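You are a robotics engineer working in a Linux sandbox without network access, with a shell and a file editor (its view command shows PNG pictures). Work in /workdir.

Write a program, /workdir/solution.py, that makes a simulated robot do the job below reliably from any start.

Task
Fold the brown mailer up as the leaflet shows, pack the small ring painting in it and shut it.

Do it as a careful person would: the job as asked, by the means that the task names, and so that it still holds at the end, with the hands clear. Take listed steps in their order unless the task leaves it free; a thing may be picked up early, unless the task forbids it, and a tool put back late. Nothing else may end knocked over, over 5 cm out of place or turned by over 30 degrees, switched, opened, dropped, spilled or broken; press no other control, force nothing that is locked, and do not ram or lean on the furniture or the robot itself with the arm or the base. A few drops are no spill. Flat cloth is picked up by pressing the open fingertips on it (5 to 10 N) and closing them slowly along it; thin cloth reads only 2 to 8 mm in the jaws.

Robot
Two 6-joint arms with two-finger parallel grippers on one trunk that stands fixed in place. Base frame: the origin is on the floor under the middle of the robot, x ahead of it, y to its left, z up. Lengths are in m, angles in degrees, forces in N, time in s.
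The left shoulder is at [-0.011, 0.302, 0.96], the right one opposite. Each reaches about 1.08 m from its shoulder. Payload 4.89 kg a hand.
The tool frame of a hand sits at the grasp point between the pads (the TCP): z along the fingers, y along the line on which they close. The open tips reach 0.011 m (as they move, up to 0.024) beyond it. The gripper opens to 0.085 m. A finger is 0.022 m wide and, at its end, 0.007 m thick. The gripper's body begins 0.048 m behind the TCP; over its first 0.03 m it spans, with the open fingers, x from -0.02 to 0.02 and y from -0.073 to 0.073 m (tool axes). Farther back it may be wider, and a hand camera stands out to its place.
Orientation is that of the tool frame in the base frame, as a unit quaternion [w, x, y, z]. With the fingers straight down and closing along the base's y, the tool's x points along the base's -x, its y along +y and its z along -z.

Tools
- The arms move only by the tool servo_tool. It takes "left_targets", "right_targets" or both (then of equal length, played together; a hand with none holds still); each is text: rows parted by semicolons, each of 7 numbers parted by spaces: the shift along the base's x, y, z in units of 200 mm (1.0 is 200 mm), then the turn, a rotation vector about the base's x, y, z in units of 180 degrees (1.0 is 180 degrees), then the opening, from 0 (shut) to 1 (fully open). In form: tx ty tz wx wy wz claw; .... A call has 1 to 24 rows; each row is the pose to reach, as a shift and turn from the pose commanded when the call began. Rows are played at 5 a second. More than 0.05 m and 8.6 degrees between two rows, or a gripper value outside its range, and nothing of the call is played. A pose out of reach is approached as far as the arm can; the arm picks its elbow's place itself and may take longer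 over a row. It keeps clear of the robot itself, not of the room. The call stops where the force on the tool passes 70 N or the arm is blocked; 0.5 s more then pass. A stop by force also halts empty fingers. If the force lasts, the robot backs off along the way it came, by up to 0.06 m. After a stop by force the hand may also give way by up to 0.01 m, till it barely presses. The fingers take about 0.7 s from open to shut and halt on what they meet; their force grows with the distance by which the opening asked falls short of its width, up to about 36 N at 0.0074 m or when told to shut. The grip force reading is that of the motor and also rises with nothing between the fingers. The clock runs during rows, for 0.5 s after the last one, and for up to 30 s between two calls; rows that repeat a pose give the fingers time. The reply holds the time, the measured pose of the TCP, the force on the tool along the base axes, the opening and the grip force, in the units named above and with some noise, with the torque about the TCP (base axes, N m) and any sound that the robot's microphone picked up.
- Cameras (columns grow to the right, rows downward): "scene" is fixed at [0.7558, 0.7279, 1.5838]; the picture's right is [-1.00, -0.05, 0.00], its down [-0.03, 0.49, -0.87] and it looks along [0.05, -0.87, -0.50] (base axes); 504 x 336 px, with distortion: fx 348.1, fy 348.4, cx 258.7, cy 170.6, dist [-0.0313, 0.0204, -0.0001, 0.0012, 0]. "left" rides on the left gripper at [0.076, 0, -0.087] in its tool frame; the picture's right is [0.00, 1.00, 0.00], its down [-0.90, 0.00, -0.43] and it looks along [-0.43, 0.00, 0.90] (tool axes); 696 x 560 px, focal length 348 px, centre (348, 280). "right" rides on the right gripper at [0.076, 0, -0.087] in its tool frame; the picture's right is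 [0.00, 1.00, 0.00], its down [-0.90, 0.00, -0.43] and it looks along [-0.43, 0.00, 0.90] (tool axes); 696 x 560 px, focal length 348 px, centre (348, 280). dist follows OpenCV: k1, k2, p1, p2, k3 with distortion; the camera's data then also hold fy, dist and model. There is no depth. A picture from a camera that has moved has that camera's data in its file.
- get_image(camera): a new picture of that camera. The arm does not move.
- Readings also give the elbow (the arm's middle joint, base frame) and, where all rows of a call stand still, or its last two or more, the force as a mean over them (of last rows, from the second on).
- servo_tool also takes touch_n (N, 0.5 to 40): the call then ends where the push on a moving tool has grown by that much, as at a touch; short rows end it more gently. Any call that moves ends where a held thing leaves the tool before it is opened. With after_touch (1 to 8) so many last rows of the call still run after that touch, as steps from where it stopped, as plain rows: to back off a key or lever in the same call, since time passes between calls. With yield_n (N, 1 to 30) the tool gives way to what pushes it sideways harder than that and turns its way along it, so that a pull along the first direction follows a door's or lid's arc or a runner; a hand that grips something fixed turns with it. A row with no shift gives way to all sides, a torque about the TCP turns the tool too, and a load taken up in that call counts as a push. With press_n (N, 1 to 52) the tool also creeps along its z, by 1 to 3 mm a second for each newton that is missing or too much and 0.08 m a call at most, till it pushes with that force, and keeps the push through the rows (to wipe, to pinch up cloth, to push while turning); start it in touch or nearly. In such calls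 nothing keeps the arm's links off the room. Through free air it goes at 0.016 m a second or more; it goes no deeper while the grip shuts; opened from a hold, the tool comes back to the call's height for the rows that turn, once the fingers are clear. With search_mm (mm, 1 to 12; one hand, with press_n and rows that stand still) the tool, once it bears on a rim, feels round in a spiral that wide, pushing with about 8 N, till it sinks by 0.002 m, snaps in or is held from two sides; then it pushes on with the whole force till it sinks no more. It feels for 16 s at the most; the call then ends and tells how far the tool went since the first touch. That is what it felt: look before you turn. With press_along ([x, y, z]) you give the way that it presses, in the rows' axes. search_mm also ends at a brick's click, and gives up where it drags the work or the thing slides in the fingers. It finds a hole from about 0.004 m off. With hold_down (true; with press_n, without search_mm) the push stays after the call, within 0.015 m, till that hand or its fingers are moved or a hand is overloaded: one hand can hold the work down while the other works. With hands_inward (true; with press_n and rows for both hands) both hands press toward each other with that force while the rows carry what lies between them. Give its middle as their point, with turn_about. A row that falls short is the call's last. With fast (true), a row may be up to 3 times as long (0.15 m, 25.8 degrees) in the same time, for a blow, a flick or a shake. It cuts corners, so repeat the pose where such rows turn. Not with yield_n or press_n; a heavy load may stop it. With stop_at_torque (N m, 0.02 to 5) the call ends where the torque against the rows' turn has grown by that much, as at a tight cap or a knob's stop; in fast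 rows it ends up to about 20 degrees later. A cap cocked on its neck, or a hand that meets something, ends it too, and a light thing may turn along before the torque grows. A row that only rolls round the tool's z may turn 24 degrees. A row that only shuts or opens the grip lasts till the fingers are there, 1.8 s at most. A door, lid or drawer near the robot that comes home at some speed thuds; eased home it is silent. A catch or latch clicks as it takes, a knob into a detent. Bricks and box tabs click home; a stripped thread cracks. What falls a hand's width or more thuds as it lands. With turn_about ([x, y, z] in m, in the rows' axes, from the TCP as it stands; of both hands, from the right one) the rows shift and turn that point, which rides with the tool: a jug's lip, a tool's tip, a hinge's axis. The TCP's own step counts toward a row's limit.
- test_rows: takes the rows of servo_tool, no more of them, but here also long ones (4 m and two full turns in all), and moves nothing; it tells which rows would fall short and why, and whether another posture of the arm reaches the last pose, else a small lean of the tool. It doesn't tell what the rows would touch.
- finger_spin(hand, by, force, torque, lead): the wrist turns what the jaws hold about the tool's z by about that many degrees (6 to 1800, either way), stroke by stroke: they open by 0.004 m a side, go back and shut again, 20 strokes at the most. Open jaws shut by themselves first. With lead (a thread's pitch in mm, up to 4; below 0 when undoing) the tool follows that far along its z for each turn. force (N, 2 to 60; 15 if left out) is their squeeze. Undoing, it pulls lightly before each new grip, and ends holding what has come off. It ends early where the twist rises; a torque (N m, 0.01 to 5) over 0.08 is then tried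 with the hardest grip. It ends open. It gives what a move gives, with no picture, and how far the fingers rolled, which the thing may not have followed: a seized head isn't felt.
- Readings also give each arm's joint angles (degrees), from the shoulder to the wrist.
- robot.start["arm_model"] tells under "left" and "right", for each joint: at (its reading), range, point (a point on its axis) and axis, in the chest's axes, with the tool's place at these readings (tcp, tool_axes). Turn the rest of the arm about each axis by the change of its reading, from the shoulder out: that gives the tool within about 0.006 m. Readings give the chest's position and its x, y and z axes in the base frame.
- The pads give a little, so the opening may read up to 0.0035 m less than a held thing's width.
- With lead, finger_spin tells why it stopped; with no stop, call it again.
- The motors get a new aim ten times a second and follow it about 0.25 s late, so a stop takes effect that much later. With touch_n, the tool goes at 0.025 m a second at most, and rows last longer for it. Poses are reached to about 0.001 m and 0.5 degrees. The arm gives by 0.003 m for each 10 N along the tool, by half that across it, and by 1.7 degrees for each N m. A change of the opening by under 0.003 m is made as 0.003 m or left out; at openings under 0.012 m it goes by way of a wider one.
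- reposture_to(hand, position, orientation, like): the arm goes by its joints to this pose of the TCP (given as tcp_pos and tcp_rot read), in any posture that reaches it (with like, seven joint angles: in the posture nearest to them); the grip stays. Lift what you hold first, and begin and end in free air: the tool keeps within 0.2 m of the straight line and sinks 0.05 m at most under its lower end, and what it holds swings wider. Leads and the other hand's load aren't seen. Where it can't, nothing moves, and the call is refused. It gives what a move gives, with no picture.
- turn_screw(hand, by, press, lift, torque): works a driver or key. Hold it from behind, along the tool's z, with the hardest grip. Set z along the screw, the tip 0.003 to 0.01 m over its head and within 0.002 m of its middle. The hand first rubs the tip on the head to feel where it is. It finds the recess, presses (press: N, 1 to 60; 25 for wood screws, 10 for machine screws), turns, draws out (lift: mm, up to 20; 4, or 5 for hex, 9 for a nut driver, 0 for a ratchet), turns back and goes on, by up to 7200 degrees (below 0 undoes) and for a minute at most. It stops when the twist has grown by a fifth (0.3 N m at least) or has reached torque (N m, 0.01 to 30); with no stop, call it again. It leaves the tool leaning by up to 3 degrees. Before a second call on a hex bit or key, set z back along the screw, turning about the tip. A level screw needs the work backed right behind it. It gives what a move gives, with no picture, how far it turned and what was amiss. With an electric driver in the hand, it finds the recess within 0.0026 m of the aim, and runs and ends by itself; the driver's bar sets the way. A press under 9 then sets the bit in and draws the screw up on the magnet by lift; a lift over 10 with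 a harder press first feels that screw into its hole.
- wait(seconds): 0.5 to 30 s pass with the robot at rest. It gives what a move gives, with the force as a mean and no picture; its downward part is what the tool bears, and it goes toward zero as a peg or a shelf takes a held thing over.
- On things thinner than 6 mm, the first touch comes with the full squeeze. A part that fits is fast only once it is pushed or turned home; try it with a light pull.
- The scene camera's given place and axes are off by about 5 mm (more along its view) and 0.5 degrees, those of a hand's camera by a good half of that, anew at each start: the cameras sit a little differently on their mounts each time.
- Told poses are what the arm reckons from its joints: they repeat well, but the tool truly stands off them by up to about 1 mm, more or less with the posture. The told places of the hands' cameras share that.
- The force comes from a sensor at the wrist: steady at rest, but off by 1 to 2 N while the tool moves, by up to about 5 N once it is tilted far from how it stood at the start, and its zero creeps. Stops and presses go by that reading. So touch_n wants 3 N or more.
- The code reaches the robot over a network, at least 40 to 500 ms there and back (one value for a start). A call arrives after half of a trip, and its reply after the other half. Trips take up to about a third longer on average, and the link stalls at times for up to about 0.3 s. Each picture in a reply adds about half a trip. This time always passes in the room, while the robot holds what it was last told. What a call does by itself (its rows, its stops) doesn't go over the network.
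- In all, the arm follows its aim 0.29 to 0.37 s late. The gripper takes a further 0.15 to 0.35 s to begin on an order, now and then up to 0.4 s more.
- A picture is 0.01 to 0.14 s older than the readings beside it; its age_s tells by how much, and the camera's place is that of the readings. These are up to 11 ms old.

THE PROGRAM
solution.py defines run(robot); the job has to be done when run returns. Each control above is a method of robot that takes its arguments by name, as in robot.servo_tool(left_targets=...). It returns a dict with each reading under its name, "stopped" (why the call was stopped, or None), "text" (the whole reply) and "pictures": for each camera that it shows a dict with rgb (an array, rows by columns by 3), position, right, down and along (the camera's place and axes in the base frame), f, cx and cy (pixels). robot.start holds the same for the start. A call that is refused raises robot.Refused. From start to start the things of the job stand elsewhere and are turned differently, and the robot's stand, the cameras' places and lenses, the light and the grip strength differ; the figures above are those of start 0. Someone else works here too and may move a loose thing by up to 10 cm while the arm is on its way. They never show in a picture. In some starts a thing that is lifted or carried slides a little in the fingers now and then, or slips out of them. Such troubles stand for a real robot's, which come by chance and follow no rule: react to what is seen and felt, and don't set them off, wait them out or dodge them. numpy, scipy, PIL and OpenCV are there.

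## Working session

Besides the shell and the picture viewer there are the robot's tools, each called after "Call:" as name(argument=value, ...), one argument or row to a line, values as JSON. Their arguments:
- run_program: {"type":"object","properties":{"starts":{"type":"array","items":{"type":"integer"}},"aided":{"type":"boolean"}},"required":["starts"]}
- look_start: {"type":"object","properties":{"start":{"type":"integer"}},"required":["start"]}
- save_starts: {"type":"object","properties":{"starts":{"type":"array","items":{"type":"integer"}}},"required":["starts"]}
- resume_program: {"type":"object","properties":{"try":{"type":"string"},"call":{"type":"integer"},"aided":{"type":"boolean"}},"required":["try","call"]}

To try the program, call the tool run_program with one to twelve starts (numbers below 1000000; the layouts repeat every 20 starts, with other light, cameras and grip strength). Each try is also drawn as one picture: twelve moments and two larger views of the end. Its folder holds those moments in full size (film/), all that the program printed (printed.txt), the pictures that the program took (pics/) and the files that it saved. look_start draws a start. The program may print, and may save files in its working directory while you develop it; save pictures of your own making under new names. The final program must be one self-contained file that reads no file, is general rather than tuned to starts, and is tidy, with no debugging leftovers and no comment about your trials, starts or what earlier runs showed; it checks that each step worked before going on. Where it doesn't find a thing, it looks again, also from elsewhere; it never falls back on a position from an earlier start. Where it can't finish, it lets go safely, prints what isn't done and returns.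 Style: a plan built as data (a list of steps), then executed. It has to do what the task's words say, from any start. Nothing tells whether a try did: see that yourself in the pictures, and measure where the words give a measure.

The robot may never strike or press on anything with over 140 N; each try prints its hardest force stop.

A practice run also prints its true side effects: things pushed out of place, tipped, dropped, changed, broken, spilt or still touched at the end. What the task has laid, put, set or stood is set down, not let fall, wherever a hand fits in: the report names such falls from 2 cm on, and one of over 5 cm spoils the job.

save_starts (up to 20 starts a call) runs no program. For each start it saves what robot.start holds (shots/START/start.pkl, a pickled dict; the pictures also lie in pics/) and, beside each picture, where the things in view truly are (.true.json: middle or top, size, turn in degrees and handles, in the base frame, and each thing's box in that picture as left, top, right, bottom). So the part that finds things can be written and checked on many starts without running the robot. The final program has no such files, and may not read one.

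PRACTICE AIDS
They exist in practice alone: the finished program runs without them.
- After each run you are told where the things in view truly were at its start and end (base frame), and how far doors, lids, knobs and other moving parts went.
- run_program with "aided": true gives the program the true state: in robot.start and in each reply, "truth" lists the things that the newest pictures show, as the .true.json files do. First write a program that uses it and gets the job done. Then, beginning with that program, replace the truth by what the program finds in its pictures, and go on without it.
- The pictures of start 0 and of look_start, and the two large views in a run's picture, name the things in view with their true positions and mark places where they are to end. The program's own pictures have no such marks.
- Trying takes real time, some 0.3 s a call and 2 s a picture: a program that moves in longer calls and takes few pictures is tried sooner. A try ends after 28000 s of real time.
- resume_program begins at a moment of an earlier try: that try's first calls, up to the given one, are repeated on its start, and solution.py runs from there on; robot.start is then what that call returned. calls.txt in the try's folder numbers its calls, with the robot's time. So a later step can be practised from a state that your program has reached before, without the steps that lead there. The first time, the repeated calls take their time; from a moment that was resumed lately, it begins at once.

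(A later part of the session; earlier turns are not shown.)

```bash
cd /workdir; ls; ls src exp runs; cat src/10_geo.py; cat src/30_model.py
```

```text
__pycache__
base0.py
devlib.py
edge0.py
edges.json
exp
geo.py
lib.py
mk.sh
mont.py
pics
py
runs
shots
solution.py
src
start0
v
exp:
common.py
dry.py
e10.py
e11.py
e12.py
e13.py
e14.py
e15.py
e16.py
plan1.py
plan2.py

runs:
002_start0
003_start9
004_start9
005_start9
006_start9
007_start9
008_start2
009_start2
010_start2
011_start2
012_start2
013_start2
014_start2
015_start2
016_start2
017_start2
018_start2
019_start2
020_start2
021_start2
022_start2

src:
10_geo.py
20_rig.py
30_model.py
import cv2
import numpy as np
from scipy import ndimage, optimize
from scipy.spatial import distance
from scipy.spatial.transform import Rotation

# ---------------------------------------------------------------- geometry

UP = np.array([0.0, 0.0, 1.0])
MM = 0.001


class Trouble(Exception):
    """A step did not work and cannot be put right."""


def unit(v):
    v = np.asarray(v, float)
    return v / np.linalg.norm(v)


def cosd(angle):
    return np.cos(np.radians(angle))


def sind(angle):
    return np.sin(np.radians(angle))


def wrap(angle):
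    return (angle + 180.0) % 360.0 - 180.0


def heading(angle):
    return np.array([cosd(angle), sind(angle), 0.0])


def bearing(v):
    return np.degrees(np.arctan2(v[1], v[0]))


def turning(axis, angle):
    """Rotation matrix for `angle` degrees about the unit vector `axis`."""
    x, y, z = axis
    k = np.array([[0, -z, y], [z, 0, -x], [-y, x, 0]])
    return np.eye(3) + sind(angle) * k + (1 - cosd(angle)) * k @ k


def rotvec(matrix):
    return Rotation.from_matrix(matrix).as_rotvec()


def from_rotvec(vector):
    return Rotation.from_rotvec(vector).as_matrix()


def tool_axes(fingers, camera_side):
    """Tool orientation from the way the fingers point and the side the camera is on."""
    z = unit(fingers)
    x = unit(camera_side - z * (camera_side @ z))
    return np.column_stack([x, np.cross(z, x), z])


class Frame:
    """A level frame on the counter; local coordinates are in mm."""

    def __init__(self, origin, yaw):
        self.origin = np.array(origin, float)
        self.yaw = yaw
        self.axes = turning(UP, yaw)
        self.u, self.v = self.axes[:, 0], self.axes[:, 1]

    def at(self, u, v, z=0.0):
        return self.to_base([u, v, z])

    def to_base(self, points):
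        return self.origin + MM * np.asarray(points, float) @ self.axes.T

    def to_local(self, points):
        return (np.asarray(points, float) - self.origin) @ self.axes / MM

    def shifted(self, u, v, turn=0.0):
        return Frame(self.at(u, v), self.yaw + turn)


# ---------------------------------------------------------------- the mailer

# The flat blank in mm: u runs along the base, v toward the lid. Side +1 lies at +u, side -1 at -u.
CARD = 3.0
BASE_U, BASE_V, WALL = 93.2, 61.5, 53.0
SLOT_U, SLOT_V = (84.7, 89.3), (19.8, 45.1)
LID_U, LID_HINGE_V, FLAP_HINGE_V = 82.0, 114.5, 234.0


def mirrored(half):
    return half + [(-u, v) for u, v in reversed(half)]


def make_panels():
    """name -> (parent, point on the hinge, hinge axis, outline); a positive angle folds inward."""
    notch = [(10.5 * cosd(a), -114.5 + 10.5 * sind(a)) for a in (0, 30, 60, 85)]
    flap_corner = [(56 + 22 * cosd(a), 259.3 + 22 * sind(a)) for a in (0, 22, 45, 68, 90)]
    panels = {
        "base": (None, None, None, mirrored([(BASE_U, -BASE_V), (BASE_U, BASE_V)])),
        "front": ("base", (0, -BASE_V), (-1, 0), mirrored(notch[::-1] + [(90, -114.5), (90, -BASE_V)])),
        "back": ("base", (0, BASE_V), (1, 0), mirrored([(90, BASE_V), (90, LID_HINGE_V)])),
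        "lid": ("back", (0, LID_HINGE_V), (1, 0), mirrored([(LID_U, LID_HINGE_V), (LID_U, FLAP_HINGE_V)])),
        "flap": ("lid", (0, FLAP_HINGE_V), (1, 0), mirrored([(78, FLAP_HINGE_V)] + flap_corner)),
    }
    ear = [(90, 64.3), (144, 64.3), (147.8, 68.5), (147.8, 96.8), (123.5, 110.3), (90, 112.4)]
    sides = {
        "front ear": ("front", 90, [(u, -v) for u, v in reversed(ear)]),
        "back ear": ("back", 90, ear),
        "outer": ("base", BASE_U, [(BASE_U, -63.3), (146.2, -63.3), (146.2, 63.3), (BASE_U, 63.3)]),
        "top": ("outer", 146.2, [(146.2, -59), (153.1, -58.7), (153.1, 58.7), (146.2, 59)]),
        "inner": ("top", 153.1, [(153.1, -58.7), (205, -55.8), (205, 55.8), (153.1, 58.7)]),
        "wing": ("lid", LID_U, [(LID_U, 117.5), (90, 119), (101, 127.5), (112, 141), (126.7, 167.5),
                                (126.7, 212), (LID_U, 228)]),
    }
    for side in (1, -1):
        for name, (parent, hinge_u, outline) in sides.items():
            parent = (parent, side) if parent in sides else parent
            panels[name, side] = (parent, (side * hinge_u, 0), (0, -side),
                                  [(side * u, v) for u, v in outline][::side])
    return panels


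PANELS = make_panels()


def fold(angles):
    """name -> (rotation, shift) that takes flat coordinates (z from the underside) to folded ones."""
    placed = {"base": (np.eye(3), np.zeros(3))}
    for name, (parent, point, axis, _) in PANELS.items():
        if parent is not None:
            turn, shift = placed[parent]
            pivot, own = np.array([*point, CARD / 2]), turning([*axis, 0], angles.get(name, 0.0))
            placed[name] = turn @ own, turn @ (pivot - own @ pivot) + shift
    return placed
```

```bash
cd /workdir; cat src/20_rig.py
```

```text
# ---------------------------------------------------------------- the robot

FULL_OPEN = 85.0        # mm
PAD_HALF_WIDTH = 11.0   # mm
TIP_THICKNESS = 7.0     # mm
ROW_SHIFT = 0.045       # m
ROW_TURN = 7.9          # degrees
ROWS_PER_CALL = 22
ARM_GAP = 35.0          # mm that the robot keeps between its arms

# Balls that cover an arm: (count, radius) for each link from the foot out, and (x, y, z, radius)
# in the tool's axes for the gripper behind its fingers. Radii and places are in mm.
LINK_BALLS = [(2, 75), (2, 75), (6, 60), (2, 65), (7, 48), (2, 50), (2, 50), (3, 42)]
GRIPPER_BALLS = np.array([(0, 45, -60, 22), (0, -45, -60, 22), (0, 0, -65, 25), (78, 0, -96, 20)])
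BODY_RADII = np.r_[[radius for count, radius in LINK_BALLS for _ in range(count)], GRIPPER_BALLS[:, 3]]


def tip_reach(opening):
    """How far (mm) the fingertips stand beyond the TCP at this opening (mm)."""
    return np.sqrt(57.5 ** 2 - (opening / 2 - 5.7) ** 2) - 33.0


def tip_pose(point, axes, opening=0.0, x=0.0, y=0.0):
    """The hand pose that puts the spot (x, y) of the fingertips' end plane on `point`."""
    return point - MM * axes @ [x, y, tip_reach(opening)], axes, opening


def moved(pose, shift):
    return pose[0] + shift, pose[1], pose[2]


def opened(pose, opening):
    return pose[0], pose[1], opening


def densify(start, poses, shift=ROW_SHIFT, turn=ROW_TURN):
    """Rows that lead from `start` through `poses` in steps no longer than given."""
    rows = []
    for pose in poses:
        step, spin = pose[0] - start[0], rotvec(pose[1] @ start[1].T)
        count = int(max(1, np.ceil(np.linalg.norm(step) / shift - 1e-6),
                        np.ceil(np.degrees(np.linalg.norm(spin)) / turn - 1e-6)))
        for part in np.arange(1, count + 1) / count:
            rows.append((start[0] + part * step, from_rotvec(part * spin) @ start[1], pose[2]))
        start = pose
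    return rows


class Arm:
    """Kinematics of one arm, used to choose between ways of doing a move."""

    def __init__(self, model, chest):
        self.used = [i for i, axis in enumerate(model["axis"]) if np.any(axis)]
        self.zero = np.array(model["at"])[self.used]
        self.range = np.array(model["range"])[self.used]
        self.points = np.array(model["point"])[self.used] + chest
        self.axes = np.array([unit(model["axis"][i]) for i in self.used])
        self.tcp = np.array(model["tcp"]) + chest
        self.tool = np.array(model["tool_axes"]).T
        self.base = self.points[0]

    def forward(self, joints):
        """TCP, tool axes, and the point and axis of every joint."""
        turn, shift, points, axes = np.eye(3), np.zeros(3), [], []
        for point, axis, angle in zip(self.points, self.axes, joints - self.zero):
            points.append(turn @ point + shift)
            axes.append(turn @ axis)
            turn = turn @ turning(axis, angle)
            shift = points[-1] - turn @ point
        return turn @ self.tcp + shift, turn @ self.tool, np.array(points), np.array(axes)

    def solve(self, joints, pose):
        """Joint angles near `joints` that give the pose, or None."""
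        for _ in range(12):
            tcp, tool, points, axes = self.forward(joints)
            delta = pose[1] @ tool.T
            spin = 0.5 * np.array([delta[2, 1] - delta[1, 2], delta[0, 2] - delta[2, 0],
                                   delta[1, 0] - delta[0, 1]])
            error = np.r_[pose[0] - tcp, 0.3 * spin]
            if error @ error < 1e-7:
                return joints
            jacobian = np.vstack([np.cross(axes, tcp - points).T, 0.3 * axes.T])
            step = np.linalg.solve(jacobian.T @ jacobian + 1e-6 * np.eye(6), jacobian.T @ error)
            joints = joints + np.degrees(step / max(1.0, np.abs(step).max() / 0.3))
        return None

    def slack(self, joints):
        """Degrees left to the nearest joint limit or to the wrist's singularity."""
        wrist = min(abs(joints[4]), 180 - abs(joints[4])) - 10
        return min((joints - self.range[:, 0]).min(), (self.range[:, 1] - joints).min(), wrist)

    def body(self, joints):
        """Centres of the balls that cover the arm and its gripper; their radii are BODY_RADII."""
        tcp, tool, p, axes = self.forward(joints)
        elbow = p[2] + axes[2] * ((p[1] - p[2]) @ axes[2])
        chain = np.array([p[0] - 0.15 * UP, p[0], p[1], elbow, p[2], p[3], p[4], p[5], tcp - 0.1 * tool[:, 2]])
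        links = [chain[i] + np.outer(np.arange(1, count + 1) / count, chain[i + 1] - chain[i])
                 for i, (count, _) in enumerate(LINK_BALLS)]
        return np.vstack(links + [tcp + MM * GRIPPER_BALLS[:, :3] @ tool.T])


class Room:
    """What the arms keep clear of. The edge's frame has u along the counter's edge and v into it."""

    def __init__(self):
        self.edge = None
        self.posts = {}     # name -> (place, radius in mm, height in mm)

    def clearance(self, centres, radii):
        """Least gap (mm) between these balls and the counter or what stands on it."""
        local = self.edge.to_local(centres)
        gaps = [np.hypot(np.minimum(local[:, 1], 0), np.maximum(local[:, 2], 0))]
        for place, radius, height in self.posts.values():
            beside = np.linalg.norm((centres - place)[:, :2], axis=1) / MM - radius
            gaps.append(np.hypot(np.maximum(beside, 0), np.maximum(local[:, 2] - height, 0)))
        return (np.min(gaps, axis=0) - radii).min()


class Hand:
    """One arm with its gripper and camera. A pose is (TCP in m, tool axes, opening in mm)."""

    def __init__(self, robot, name, start, room):
        self.robot, self.name, self.room, self.other = robot, name, room, None
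        self.arm = Arm(start["arm_model"][name], np.array(start["chest position"]))
        self.reply = robot.start
        self.pose = self.measured(min(FULL_OPEN, self.width))

    def read(self, key):
        return self.reply[f"{self.name}_{key}"]

    def measured(self, opening):
        w, x, y, z = self.read("tcp_rot")
        return np.array(self.read("tcp_pos")), Rotation.from_quat([x, y, z, w]).as_matrix(), opening

    @property
    def width(self):
        return self.read("gripper_width") / MM

    @property
    def joints(self):
        return np.array(self.read("joint angles"))[self.arm.used]

    @property
    def force(self):
        return np.array(self.reply.get(f"{self.name}_mean force", self.read("ft_force")))

    def play(self, rows, **options):
        """Play rows, in as many calls as they need; tell why they stopped early, if they did."""
        for first in range(0, len(rows), ROWS_PER_CALL):
            chunk = rows[first:first + ROWS_PER_CALL]
            text = ";".join(
                " ".join(f"{x:.5f}" for x in (*(p - self.pose[0]) / 0.2,
                                              *rotvec(axes @ self.pose[1].T) / np.pi, opening / FULL_OPEN))
                for p, axes, opening in chunk)
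            self.reply = self.robot.servo_tool(**{f"{self.name}_targets": text}, **options)
            short = [f"{key}: {value}" for key, value in self.reply.items() if "out of reach" in key]
            why = self.reply["stopped"] or (short[0] if short else None)
            self.pose = self.measured(chunk[-1][2]) if why or "press_n" in options else chunk[-1]
            if why:
                return why
        return None

    def move(self, *poses, shift=ROW_SHIFT, turn=ROW_TURN, settle=0):
        """Go through the poses on straight lines; the move has to run to its end."""
        rows = densify(self.pose, poses, shift, turn)
        why = self.play(rows + rows[-1:] * settle)
        if why:
            raise Trouble(f"the {self.name} hand was stopped ({why})")

    def touch(self, pose, force=4.0):
        """Move toward the pose until the tool meets something; tell whether it did."""
        return self.play(densify(self.pose, [pose]), touch_n=force) is not None

    def track(self, joints, rows):
        """Joint angles along the rows, and the least room on the way (degrees, or half the mm to a thing)."""
        trail, room = [], np.inf
        other = self.other.arm.body(self.other.joints)
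        for row in rows:
            joints = self.arm.solve(joints, row)
            if joints is None:
                return None, -np.inf
            trail.append(joints)
            balls = self.arm.body(joints)
            gaps = distance.cdist(balls, other) / MM - BODY_RADII[:, None] - BODY_RADII
            gap = min(gaps.min() - ARM_GAP, self.room.clearance(balls[4:], BODY_RADII[4:]))
            room = min(room, self.arm.slack(joints), gap / 2)
        return trail, room

    def swing(self, start, joints, goal, then=()):
        """Best rows from `start` to `goal`, rolling the wrist whichever way leaves room for `then`."""
        tilt = np.cross(start[1][:, 2], goal[1][:, 2])
        angle = np.arctan2(np.linalg.norm(tilt), start[1][:, 2] @ goal[1][:, 2])
        tilt = tilt / max(np.linalg.norm(tilt), 1e-9) * angle
        rest = (from_rotvec(tilt) @ start[1]).T @ goal[1]
        roll = bearing(rest[:, 0])
        best = None, None, -np.inf
        for roll in (roll, roll - 360 * np.sign(roll)):
            count = int(1 + max(np.linalg.norm(goal[0] - start[0]) / ROW_SHIFT,
                                np.hypot(np.degrees(angle), roll) / ROW_TURN))
            rows = [(start[0] + part * (goal[0] - start[0]),
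                     from_rotvec(part * tilt) @ start[1] @ turning(UP, part * roll), goal[2])
                    for part in np.arange(1, count + 1) / count]
            trail, room = self.track(joints, rows + densify(goal, then))
            if room > best[2]:
                best = rows, trail, room
            if room > 8:
                break
        return best

    def route(self, goal, then=(), before=(), after=()):
        """Rows via `before` to `goal` and on via `after`, and the room they and the poses `then` leave."""
        lead = densify(self.pose, before)
        trail, _ = self.track(self.joints, [self.pose] + lead)
        if trail is None:
            return None, -np.inf
        rows, _, room = self.swing(lead[-1] if lead else self.pose, trail[-1], goal, [*after, *then])
        return rows and [*lead, *rows, *after], room

    def travel(self, goal, then=(), before=(), after=()):
        rows, room = self.route(goal, then, before, after)
        if room < 0:
            raise Trouble(f"the {self.name} arm cannot reach where it is needed")
        self.move(*rows)

    def grip(self, opening):
        """Open or shut the fingers where they are."""
        self.play([opened(self.pose, opening)] * 3)

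    def press_down(self, force):
        """Keep pushing down with this force until the hand is next moved."""
        self.play([self.pose] * 4, press_n=force, press_along=[0, 0, -1], hold_down=True)

    def rise(self, height):
        """Let the aim come back to where the tool is, then go straight up by `height` mm."""
        self.move(moved(self.pose, UP * height * MM))
```

```bash
cd /workdir; cat exp/common.py; cat exp/e16.py; cat devlib.py; cat mk.sh
```

```text
class W: pass
def setup(robot,k):
    w=W(); S=startdata(k); w.robot=robot
    w.room=Room(); w.L=Hand(robot,'left',S,w.room); w.R=Hand(robot,'right',S,w.room); w.E=w.room.edge=trueedge(k); w.L.other=w.R; w.R.other=w.L
    return w
def seebox(w,cam='scene'):
    r=w.robot.get_image(camera=cam); b=truebox(r)
    print('box',w.E.to_local(b.origin).round(1),'rel %.1f'%wrap(b.yaw-w.E.yaw),angles(r)); return b
def drag(w,goal):
    h=w.R; box=truebox(h.reply) if 'truth' in h.reply else seebox(w)
    ax=tool_axes(-UP,w.E.v)
    h.travel(tip_pose(box.at(0,30,50),ax,0),after=[tip_pose(box.at(0,30,9),ax,0)])
    h.touch(tip_pose(box.at(0,30,-3),ax,0),5); h.press_down(17)
    for i in range(3):
        d=goal-truebox(h.reply).origin
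        if np.linalg.norm(d)<0.004: break
        h.play(densify(h.pose,[moved(h.pose,d*1.12)],0.009),press_n=17,press_along=[0,0,-1],hold_down=True); say(h,'drag',w.E)
    h.rise(20); h.rise(100)
def ear_pose(box,side,end,angle=0,opening=0,back=0,skew=30,lift=0):
    R,t=fold({'front' if end<0 else 'back':angle})['front' if end<0 else 'back']
    f=-np.array([side*cosd(skew),end*sind(skew),0]); c=-np.array([-side*sind(skew),end*cosd(skew),0])
    p=np.array([side*116,end*85,1.5])-f*back
    ax=tool_axes(box.axes@R@f,box.axes@R@c)
    pos,ax,_=tip_pose(box.to_base(R@p+t+[0,0,lift]),ax,0)
    return pos,ax,opening
def fold_wall(w,box,side,end,top=145,hold=5):
    h=w.L
    arc=[ear_pose(box,side,end,a,lift=1.5*sind(min(a,90))) for a in np.arange(0,top+0.1,top/19)]
    h.move(*arc); say(h,'top',box)
    w.robot.wait(seconds=hold)
    h.move(*[ear_pose(box,side,end,a,lift=1.0) for a in np.linspace(top,86,9)[1:]]); say(h,'back',box)
    h.grip(25); say(h,'open',box)
    h.move(ear_pose(box,side,end,86,25,back=60)); say(h,'out',box)
def pinch_pose(box,spot,beta,cam,opening=0,back=0,lift=0):
    out=heading(box.yaw+beta); ax=tool_axes(-out,cam*np.cross(UP,out))
    return tip_pose(box.at(*spot,1.5+lift)+out*back*MM,ax,0)[0],ax,opening
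def about_centroid(a,b,n):
    ca,cb=a.at(0,58),b.at(0,58)
    return [Frame(ca+t*(cb-ca),a.yaw+t*(b.yaw-a.yaw)).shifted(0,-58) for t in np.linspace(0,1,n)]
def hold_base(w,box,side,u=-60,v=-12,force=22):
    h=w.R; best=None
    for cam in (-side,):
        ax=tool_axes(-UP*cosd(12)+side*box.u*sind(12),cam*box.u)
        P=lambda z: tip_pose(box.at(side*u,v,z),ax,0)
        up=moved(h.pose,UP*max(0,box.at(0,0,290)[2]-h.pose[0][2]))
        h.travel(P(270),before=[opened(up,0)],after=[P(9)])
    h.touch(P(-3),5); h.press_down(force); say(h,'hold',box)
def ear_push_pose(box,side,end,phi,r=42,pitch=42,wall=83,z=13,off=0):
    H=np.array([90,61.5+18/np.tan(np.radians(wall))]); d=np.array([cosd(phi),-sind(phi)]); n=np.array([sind(phi),cosd(phi)])
    c=H+r*d+n*(1.5+off+11*abs(n[1])+7*sind(pitch)*n[0])
    ax=tool_axes(-side*box.u*cosd(pitch)-UP*sind(pitch),-box.v)
    return tip_pose(box.at(side*c[0],end*c[1],z),ax,0)
def fold_ear(w,box,side,end,top=145,hold=2):
    h=w.L; P=[ear_push_pose(box,side,end,a) for a in np.linspace(0,top,14)]
    s=ear_push_pose(box,side,end,0,off=16); out=side*box.u*MM
    h.travel(moved(s,out*60),then=[s]+P,after=[s]); 
    h.move(*P); say(h,'ear top',box)
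    if hold: w.robot.wait(seconds=hold)
    h.move(moved(P[-1],out*125)); say(h,'ear out',box)
def side_pose(box,side,u,z,pitch,opening,v=-8):
    "the pad corner of the outer (lower) finger at (u, z)"
    f=-side*box.u*cosd(pitch)-UP*sind(pitch); b=-side*box.u*sind(pitch)+UP*cosd(pitch)
    ax=tool_axes(f,-box.v)
    return tip_pose(box.at(side*u,v,z)+b*opening/2*MM,ax,opening)

def wall_push(w,box,side,end):
    h=w.L; ax=tool_axes(-side*box.u*cosd(12)-UP*sind(12),-box.v)
    P=lambda u,v: tip_pose(box.at(side*u,end*v,34),ax,0)
    h.travel(P(135,95),after=[P(72,95)]); h.move(P(72,73),shift=0.008); say(h,'wall in',box)
    h.move(P(72,90),shift=0.006); h.move(P(150,95)); say(h,'wall out',box)
def roll_side(w,box,side):
    L=w.L; S=lambda *a,**k: side_pose(box,side,*a,**k)
    def arc(a,r=40,pitch=None):
        pitch=-8+8*min(a,60)/60; n=np.array([sind(a),-cosd(a)]); f=np.array([-cosd(pitch),-sind(pitch)]); b=np.array([-sind(pitch),cosd(pitch)])
        c=np.array([93.2,1.5])+r*np.array([cosd(a),sind(a)])+n*(1.5+7*abs(n@b))
        return S(c[0],c[1],pitch,0)
    P=[arc(a) for a in np.linspace(0,90,10)]
    roll=[S(95,38,0,o) for o in (15,30,45)]+[S(95,38,p,45) for p in np.linspace(0,90,13)[1:]]
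    L.travel(S(225,25,0,0),then=P+roll,after=[S(225,-15,0,0),S(215,-30,-5,0),S(135,-25,-8,0)]); say(L,'under',box)
    L.move(*P); say(L,'outer',box)
    L.move(*roll[:9]); say(L,'half',box)
    L.move(*roll[9:12]); say(L,'3/4',box)
    L.move(*roll[12:]); say(L,'vertical',box); seebox(w,'left')
    L.move(S(95,16,90,45),shift=0.008); say(L,'down',box); seebox(w,'left')
    L.play([S(95,16,90,o) for o in (40,35,30,25)]); say(L,'closing',box); seebox(w,'left')
    L.play([S(95,16,90,o) for o in (21,17,13)]); say(L,'closing',box)
    L.play([S(95,16,90,o) for o in (9,9,9)]); say(L,'closed',box); seebox(w,'left')
    L.grip(30); say(L,'opened',box); L.rise(70); seebox(w,'left')
def run(robot):
    w=setup(robot,2); E=w.E; L=w.L; side=1
    L.pose=opened(L.pose,45)
    box=seebox(w,'left'); S=lambda *a,**k: side_pose(box,side,*a,**k)
    L.play(densify(L.pose,[S(95,16,90,45)],0.008)); say(L,'down',box); seebox(w,'left')
    L.play([S(95,16,90,o) for o in (40,35,30,25)]); say(L,'closing',box); seebox(w,'left')
    L.play([S(95,16,90,o) for o in (21,17,13)]); say(L,'closing',box); print(L.reply['text'])
    L.play([S(95,16,90,o) for o in (9,9,9)]); say(L,'closed',box); seebox(w,'left'); print(L.reply['text'])
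    L.grip(30); say(L,'opened',box); L.rise(70); seebox(w,'left')

# ---- development only
import json, pickle, os, time
np.set_printoptions(suppress=True,precision=4,linewidth=200)
def things(r):
    t=r['truth']; t=t['things'] if isinstance(t,dict) else t
    return {x['name']:x for x in t}
def angles(r):
    if 'truth' not in r: return ''
    T=things(r); m=T.get('brown mailer',{})
    return ', '.join('%s %.0f'%(k[13:].replace('right','R').replace('left','L').replace(' wall',''),v['now']) for k,v in sorted(T.items()) if 'now' in v and abs(v['now'])>1.5)+' '+str((m.get('centre'),m.get('yaw'),m.get('tilt')))
def truebox(r):
    T=things(r); ref={'brown mailer':('centre',0,0),'brown mailer back wall':('pivot',0,61.5),'brown mailer front wall':('pivot',0,-61.5),'brown mailer left outer wall':('pivot',-93.2,0),'brown mailer right outer wall':('pivot',93.2,0)}
    A=[];Bq=[]; ys=[np.radians(T['brown mailer']['yaw'])]
    for k,(f,u,v) in ref.items():
        if k in T: A.append([u/1000,v/1000]); Bq.append(T[k][f][:2])
    yaw=ys[0]; A=np.array(A);Bq=np.array(Bq)
    if len(A)>=4:
        a=A-A.mean(0); b=Bq-Bq.mean(0); y2=np.arctan2((a[:,0]*b[:,1]-a[:,1]*b[:,0]).sum(),(a*b).sum()); yaw=yaw+0.5*((y2-yaw+np.pi)%(2*np.pi)-np.pi)
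    R=np.array([[np.cos(yaw),-np.sin(yaw)],[np.sin(yaw),np.cos(yaw)]])
    return Frame([*(Bq-A@R.T).mean(0),0.911],np.degrees(yaw))
def startdata(k): return pickle.load(open(f'/workdir/shots/{k%20}/start.pkl','rb'))
def trueedge(k):
    "origin at the foot of the left base; u along the edge to the right, v into the counter"
    a,c=json.load(open('/workdir/edges.json'))[str(k%20)]; n=heading(a); L=np.array([0.06,0.42,0.911])
    return Frame(L+n*(c-n@L),a-90)
def say(h,tag='',fr=None):
    r=h.reply; F=h.force; p=h.measured(0); t=p[0]+p[1][:,2]*tip_reach(h.width)*MM
    extra={k:v for k,v in r.items() if not k.startswith(('left','right','chest')) and k not in('text','t','truth','pictures','stopped')}
    if fr: t=fr.to_local(t); F=F@fr.axes
    print('%-10s t%.0f %s tip'%(tag,r['t'],h.name[0]),np.round(t,1 if fr else 4),'w%.1f F'%h.width,np.round(F,1),angles(r),extra or '',(r['stopped'] or '')[:60])
#!/bin/bash
# mk.sh exp.py : library + development helpers + experiment
cd /workdir; cat src/[1-8]*.py devlib.py exp/common.py "$@" > solution.py; python3 -m py_compile solution.py
```

View /workdir/v/leaf.png

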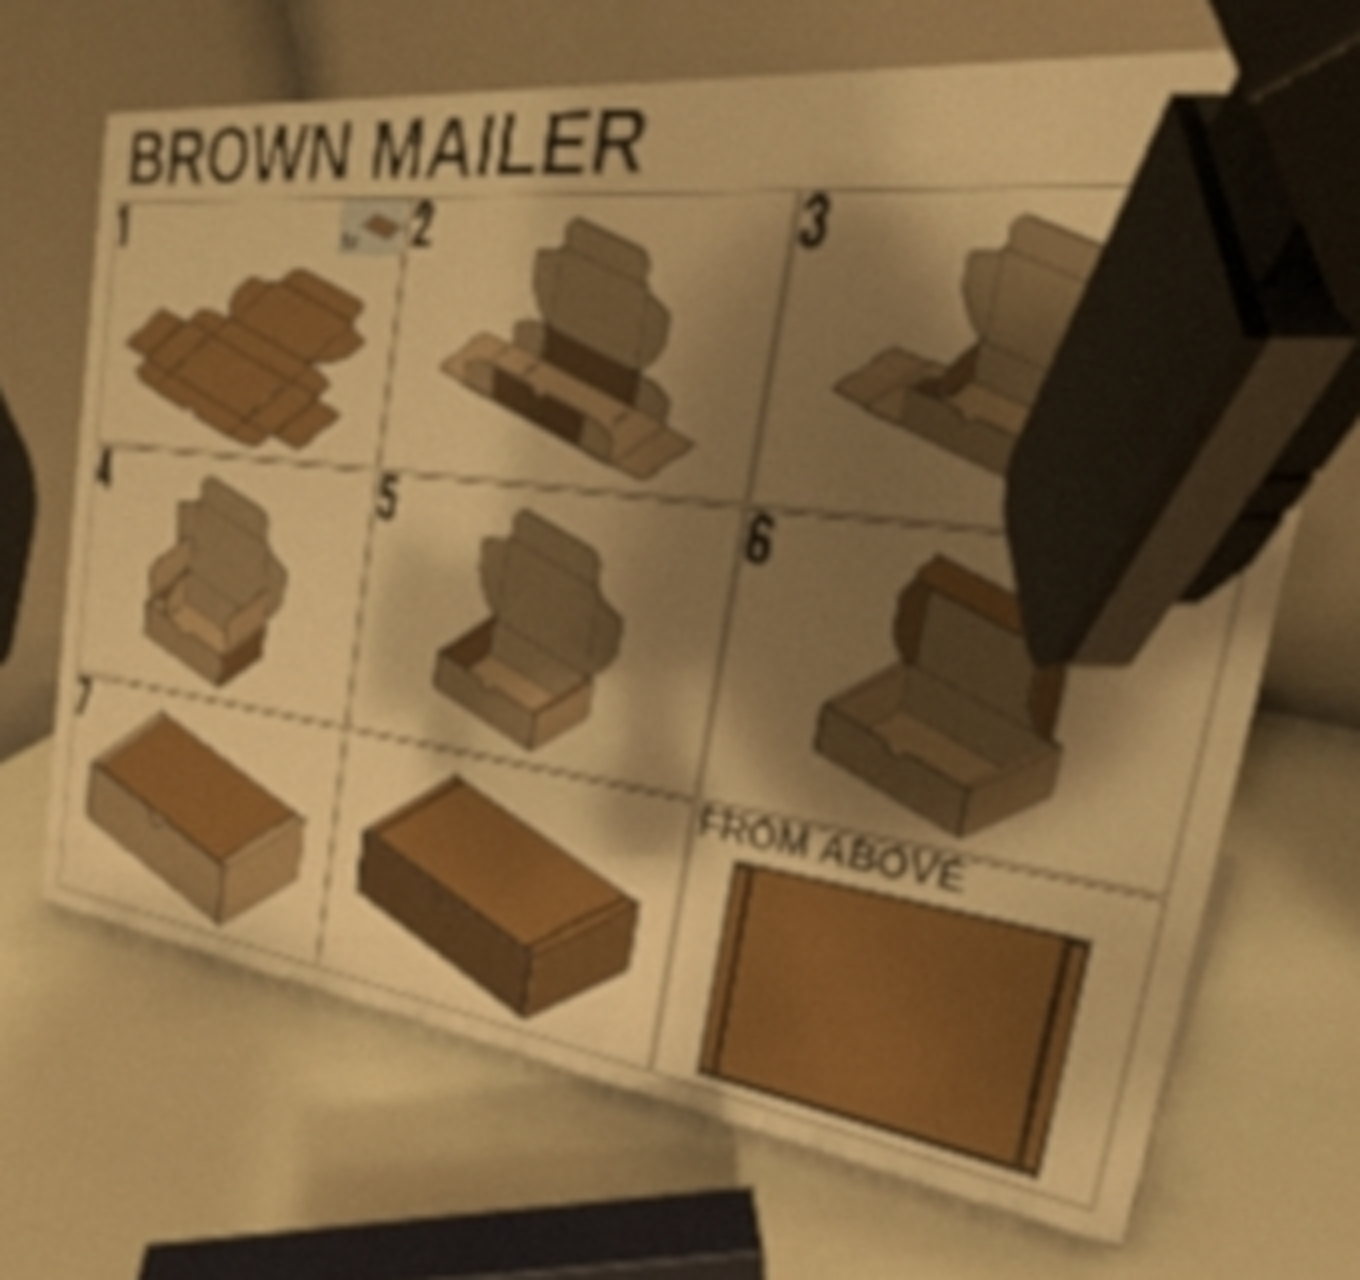

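```bash
cd /workdir; cat runs/021_start2/printed.txt | cut -c1-260; echo; cat runs/022_start2/printed.txt | cut -c1-300; ls runs/022_start2 runs/022_start2/pics runs/022_start2/film; cat runs/021_start2/calls.txt | cut -c1-100; cat exp/e15.py
```

```text
box [ 0.3 98.2  0. ] rel -89.6  ([0.691, -0.223, 0.913], 135.0, 0)
top        t47 l tip [117.1 -42.   18.8] w4.8 F [ 4.4 -0.1  3.4] back 2, front 139, L front ear -3, R front ear -4, R outer -4 ([0.689, -0.219, 0.919], 136.0, 5)  
back       t55 l tip [116.  -63.6  25.4] w3.0 F [ 1.5  1.6 -0.9] front 86, R outer -2 ([0.691, -0.218, 0.914], 136.0, 1)  
open       t57 l tip [116.3 -63.6  25.9] w24.8 F [ 1.7  1.3 -0.9] front 81, R outer -2 ([0.691, -0.218, 0.913], 136.0, 0)  
out        t59 l tip [167.9 -65.7  54.7] w24.8 F [ 1.1  0.9 -0.9] front 81, R outer -2 ([0.691, -0.218, 0.913], 136.0, 0)  
box [-2.6 94.7  0. ] rel -88.5 front 81, R outer -2 ([0.691, -0.218, 0.913], 136.0, 0)
at ear     t64 l tip [117.4  85.2   1.9] w40.0 F [ 1.1  0.8 -0.1] front 81, R outer -2 ([0.691, -0.218, 0.913], 136.0, 0)  
pinched    t66 l tip [115.7  84.3   2.1] w3.0 F [1.4 0.8 0.7] front 81, R outer -2 ([0.691, -0.218, 0.913], 136.0, 0)  
top        t71 l tip [116.9  41.2  18.5] w4.4 F [3.5 2.3 4.1] back 139, front 81, L back ear -4, L outer -2, R back ear -5, R outer -3 ([0.691, -0.221, 0.92], 133.0, 5)  
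back       t79 l tip [115.9  62.6  25.8] w3.0 F [ 1.1  0.9 -1.4] back 85, front 81, R outer -2 ([0.691, -0.22, 0.914], 135.0, 1)  
open       t81 l tip [116.   62.6  26. ] w24.8 F [ 1.2  1.  -0.9] back 80, front 81, R outer -2 ([0.691, -0.219, 0.912], 135.0, 0)  
out        t82 l tip [167.7  64.8  54.4] w24.8 F [ 1.   1.1 -0.9] back 80, front 81, R outer -2 ([0.691, -0.219, 0.912], 135.0, 0)  
box [-2.2 96.2  0. ] rel -89.3 back 80, front 81, R outer -2 ([0.691, -0.219, 0.912], 135.0, 0)
hold       t92 r tip [-60.5 -12.3   4.3] w0.0 F [ 1.4  3.  16.4] back 80, front 81, R outer -2 ([0.691, -0.219, 0.912], 135.0, 0)  
ear top    t100 l tip [63.1 28.9 13.3] w0.0 F [ 1.6  0.5 -0.4] back 76, front 81, R back ear 142, R outer -2 ([0.691, -0.219, 0.912], 135.0, 0)  
ear out    t105 l tip [187.7  28.5  12.7] w0.0 F [ 1.2  1.2 -1. ] back 76, front 81, R back ear 81, R outer -2 ([0.692, -0.219, 0.912], 135.0, 0)  
ear top    t110 l tip [ 63.1 -29.1  13. ] w0.0 F [ 1.6  2.2 -0.4] back 76, front 77, R back ear 81, R front ear 142, R outer -2 ([0.692, -0.219, 0.912], 135.0, 0)  
ear out    t115 l tip [187.8 -29.1  12.9] w0.0 F [ 0.7  1.3 -1.2] back 76, front 77, R back ear 81, R front ear 80, R outer -2 ([0.692, -0.219, 0.912], 135.0, 0)  
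box [-2.3 96.4  0. ] rel -89.3 back 76, front 77, R back ear 81, R front ear 80, R outer -2 ([0.692, -0.219, 0.912], 135.0, 0)
wall in    t119 l tip [ 72.  -74.2  34.2] w0.0 F [ 2.1 -0.2  0.2] back 76, front 90, R back ear 81, R front ear 80, R outer -2 ([0.692, -0.219, 0.912], 135.0, 0)  
wall out   t122 l tip [149.5 -95.   34. ] w0.0 F [ 1.4  1.8 -0.7] back 76, front 82, R back ear 81, R front ear 80, R outer -2 ([0.692, -0.219, 0.912], 135.0, 0)  
wall in    t126 l tip [72.  72.5 34.3] w0.0 F [ 2.1  3.5 -0.5] back 92, front 82, R back ear 81, R front ear 80, R outer -2 ([0.692, -0.219, 0.912], 135.0, 0)  
wall out   t128 l tip [149.8  94.5  34.1] w0.0 F [ 1.1  1.6 -0.8] back 80, front 82, R back ear 81, R outer -2 ([0.692, -0.219, 0.912], 135.0, 0)  
under      t131 l tip [135.6  -8.6 -25.5] w0.0 F [ 2.1  2.  -0.3] back 80, front 81, R back ear 81, R front ear 80, R outer 3 ([0.692, -0.219, 0.912], 135.0, 0)  
outer      t134 l tip [95.7 -8.9 42. ] w0.0 F [ 3.8  1.  -1.3] back 78, front 79, R back ear 89, R front ear 89, R outer 88 ([0.692, -0.219, 0.912], 135.0, 0)  
half       t136 l tip [80.  -9.1 55.5] w45.5 F [3.8 1.5 1.4] back 78, front 79, R back ear 109, R front ear 110, R inner 12, R outer 94, R top 45 ([0.692, -0.219, 0.912], 135.0, 0)  
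3/4        t138 l tip [74.3 -9.1 50.6] w46.6 F [ 1.6 -0.2  5.5] back 78, front 79, R back ear 108, R front ear 109, R inner 20, R outer 94, R top 64 ([0.692, -0.219, 0.912], 135.0, 0)  
vertical   t140 l tip [72.9 -9.1 43.4] w48.5 F [-0.2  0.1  6.9] back 77, front 79, R back ear 98, R front ear 93, R inner 65, R outer 90, R top 45 ([0.692, -0.219, 0.912], 135.0, 0)  
box [-2.8 96.8  0. ] rel -89.4 back 77, front 79, R back ear 98, R front ear 93, R inner 66, R outer 90, R top 45 ([0.692, -0.219, 0.912], 135.0, 0)
Traceback (most recent call last):
  File "solution.py", line 515, in run
    roll_side(w,box,side)
    ~~~~~~~~~^^^^^^^^^^^^
  File "solution.py", line 492, in roll_side
    L.move(S(95,16,90,45),shift=0.008); say(L,'down',box); seebox(w,'left')
    ~~~~~~^^^^^^^^^^^^^^^^^^^^^^^^^^^^
  File "solution.py", line 253, in move
    raise Trouble(f"the {self.name} hand was stopped ({why})")
<run_path>.Trouble: the left hand was stopped (stopped in row 3 (left hand): the held thing left the tool; the commanded pose is now the measured one)

box [-2.8 96.8  0. ] rel -89.4 back 78, front 79, R back ear 91, R front ear 91, R inner 92, R outer 89, R top 45 ([0.692, -0.219, 0.912], 135.0, 0)
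down       t145 l tip [73.9 -8.3 21.1] w51.4 F [ 7.6 -0.3 10.4] back 79, front 79, R back ear 92, R front ear 92, R inner 96, R outer 90, R top 45 ([0.692, -0.219, 0.912], 135.0, 0)  
box [-2.8 96.8  0. ] rel -89.4 back 79, front 79, R back ear 92, R front ear 92, R inner 96, R outer 90, R top 45 ([0.692, -0.219, 0.912], 135.0, 0)
closing    t147 l tip [77.8 -8.1 24.2] w43.3 F [-2.2 -0.5  2. ] back 80, front 80, R back ear 89, R front ear 89, R inner 106, R outer 89, R top 47 ([0.692, -0.219, 0.912], 135.0, 0) {'stopped in row 4 (left hand)': 'the held thing left the tool; the commanded pose is now the measured one'} stopped 
box [-2.8 96.8  0. ] rel -89.4 back 80, front 80, R back ear 89, R front ear 89, R inner 107, R outer 89, R top 47 ([0.692, -0.219, 0.912], 135.0, 0)
closing    t150 l tip [82.9 -8.2 28.3] w30.0 F [-12.9  -0.2  20.8] back 81, front 81, R back ear 89, R front ear 89, R inner 112, R outer 89, R top 55 ([0.692, -0.219, 0.912], 135.0, 0)  
t: 149.7
left_tcp_pos: [0.6389, -0.1547, 0.963]
left_tcp_rot: [0.011, 0.923, 0.385, 0.005]
left_ft_force: [9.3, -9.0, 20.8]
left_wrist_torque: [-0.02, -0.16, -0.02]
left_gripper_width: 0.03
left_grip_force: 17.3
left_joint angles: [35.2, 46.9, 0.0, 50.2, 98.4, 89.8, -99.5]
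left_elbow: [0.3089, 0.2349, 1.2501]
right_tcp_pos: [0.7467, -0.257, 0.9389]
right_tcp_rot: [-0.043, 0.919, -0.381, -0.092]
right_ft_force: [-1.2, 0.2, 21.8]
right_still pressing with: 22
right_wrist_torque: [0.11, -0.04, 0.0]
right_gripper_width: 0.0
right_grip_force: 14.2
right_joint angles: [-0.6, 35.4, 0.0, 71.9, 99.2, 81.5, -136.2]
right_elbow: [0.306, -0.415, 1.3059]
left joints allow a turn about the tool's z of: [70.0, -270.0]
chest position: [-0.0005, -0.0, 0.96]
chest axes: [[1.0, 0.0, 0.0008], [0.0, 1.0, -0.0001], [-0.0008, 0.0001, 1.0]]
closed     t151 l tip [89.9 -8.  18.8] w10.4 F [-1.2 -0.   8.7] back 82, front 82, R back ear 90, R front ear 90, R inner 120, R outer 90, R top 58 ([0.692, -0.219, 0.912], 135.0, 0)  
box [-2.6 96.7  0. ] rel -89.4 back 82, front 82, R back ear 90, R front ear 90, R inner 120, R outer 90, R top 58 ([0.692, -0.219, 0.912], 135.0, 0)
t: 151.2
left_tcp_pos: [0.6342, -0.1503, 0.9543]
left_tcp_rot: [-0.001, 0.923, 0.385, 0.0]
left_ft_force: [0.0, -0.1, 6.7]
left_mean force: [0.88, -0.84, 8.67]
left_wrist_torque: [0.09, 0.0, 0.01]
left_gripper_width: 0.0104
left_grip_force: 4.5
left_joint angles: [35.3, 47.1, 0.0, 50.7, 97.6, 90.1, -99.4]
left_elbow: [0.31, 0.234, 1.2491]
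right_tcp_pos: [0.7467, -0.257, 0.9389]
right_tcp_rot: [-0.042, 0.919, -0.381, -0.093]
right_ft_force: [-1.4, -0.1, 21.9]
right_mean force: [-1.38, -0.25, 21.92]
right_still pressing with: 22
right_wrist_torque: [0.11, -0.04, 0.01]
right_gripper_width: 0.0
right_grip_force: 14.2
right_joint angles: [-0.6, 35.4, 0.0, 71.9, 99.2, 81.5, -136.2]
right_elbow: [0.306, -0.415, 1.3059]
left joints allow a turn about the tool's z of: [70.0, -270.0]
chest position: [-0.0005, 0.0001, 0.96]
chest axes: [[1.0, 0.0, 0.0007], [0.0, 1.0, -0.0003], [-0.0007, 0.0003, 1.0]]
opened     t154 l tip [89.9 -8.5 19.3] w30.0 F [-1.3  0.5  1.3] back 82, front 82, R back ear 89, R front ear 89, R inner 109, R outer 89, R top 53 ([0.692, -0.219, 0.912], 135.0, 0)  
box [-2.6 96.7  0. ] rel -89.4 back 80, front 81, R back ear 81, R front ear 80, R inner 68, R outer 52, R top 32 ([0.692, -0.219, 0.912], 135.0, 0)
runs/022_start2:
calls.txt
film
film.png
pics
printed.txt
solution.py

runs/022_start2/film:
00_38s.png
01_53s.png
02_59s.png
03_71s.png
04_82s.png
05_89s.png
06_103s.png
07_110s.png
08_124s.png
09_138s.png
10_147s.png
11_156s.png

runs/022_start2/pics:
091_left.json
091_left.png
093_left.json
093_left.png
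096_left.json
096_left.png
099_left.json
099_left.png
103_left.json
103_left.png
1 0.2 s get_image
2 5.0 s servo_tool
3 6.6 s servo_tool
4 8.2 s servo_tool
5 12.8 s servo_tool
6 14.5 s servo_tool
7 15.6 s servo_tool
8 16.7 s servo_tool
9 18.3 s servo_tool
10 20.1 s servo_tool
11 20.4 s get_image
12 24.6 s servo_tool
13 26.9 s servo_tool
14 29.6 s servo_tool
15 31.7 s servo_tool
16 33.0 s servo_tool
17 33.3 s get_image
18 36.0 s servo_tool
19 38.0 s servo_tool
20 40.8 s servo_tool
21 41.0 s get_image
22 42.2 s servo_tool
23 47.1 s servo_tool
24 52.9 s wait
25 55.4 s servo_tool
26 57.3 s servo_tool
27 58.8 s servo_tool
28 59.1 s get_image
29 63.5 s servo_tool
30 65.8 s servo_tool
31 70.9 s servo_tool
32 76.7 s wait
33 79.2 s servo_tool
34 81.1 s servo_tool
35 82.4 s servo_tool
36 82.7 s get_image
37 84.8 s servo_tool
38 88.7 s servo_tool
39 90.0 s servo_tool
40 91.8 s servo_tool
41 95.7 s servo_tool
42 100.3 s servo_tool
43 103.0 s wait
44 104.7 s servo_tool
45 106.6 s servo_tool
46 110.3 s servo_tool
47 113.1 s wait
48 114.7 s servo_tool
49 115.0 s get_image
50 117.2 s servo_tool
51 118.7 s servo_tool
52 120.2 s servo_tool
53 121.5 s servo_tool
54 124.0 s servo_tool
55 125.5 s servo_tool
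56 127.0 s servo_tool
57 128.3 s servo_tool
58 130.6 s servo_tool
59 133.5 s servo_tool
60 136.2 s servo_tool
61 137.7 s servo_tool
62 139.9 s servo_tool
63 140.1 s get_image
64 142.2 s servo_tool
def run(robot):
    w=setup(robot,2); E=w.E; L=w.L; side=1
    L.pose=opened(L.pose,0)
    goal=Frame(E.at(0,91),E.yaw-90); seebox(w)
    L.move(ear_pose(goal,side,-1,0,lift=0.7))
    fold_wall(w,goal,side,-1)
    box=seebox(w)
    P=[ear_pose(box,side,1,a) for a in range(0,135,7)]
    L.travel(ear_pose(box,side,1,0,40,back=70),before=[moved(L.pose,-0.08*E.v)],then=P,after=[ear_pose(box,side,1,0,40)]); say(L,'at ear',box)
    L.grip(0); say(L,'pinched',box)
    fold_wall(w,box,side,1)
    box=seebox(w)
    L.move(opened(moved(L.pose,-0.08*E.v),0))
    hold_base(w,box,side)
    fold_ear(w,box,side,1)
    fold_ear(w,box,side,-1)
    box=seebox(w,'left')
    wall_push(w,box,side,-1); wall_push(w,box,side,1)
    roll_side(w,box,side)
```

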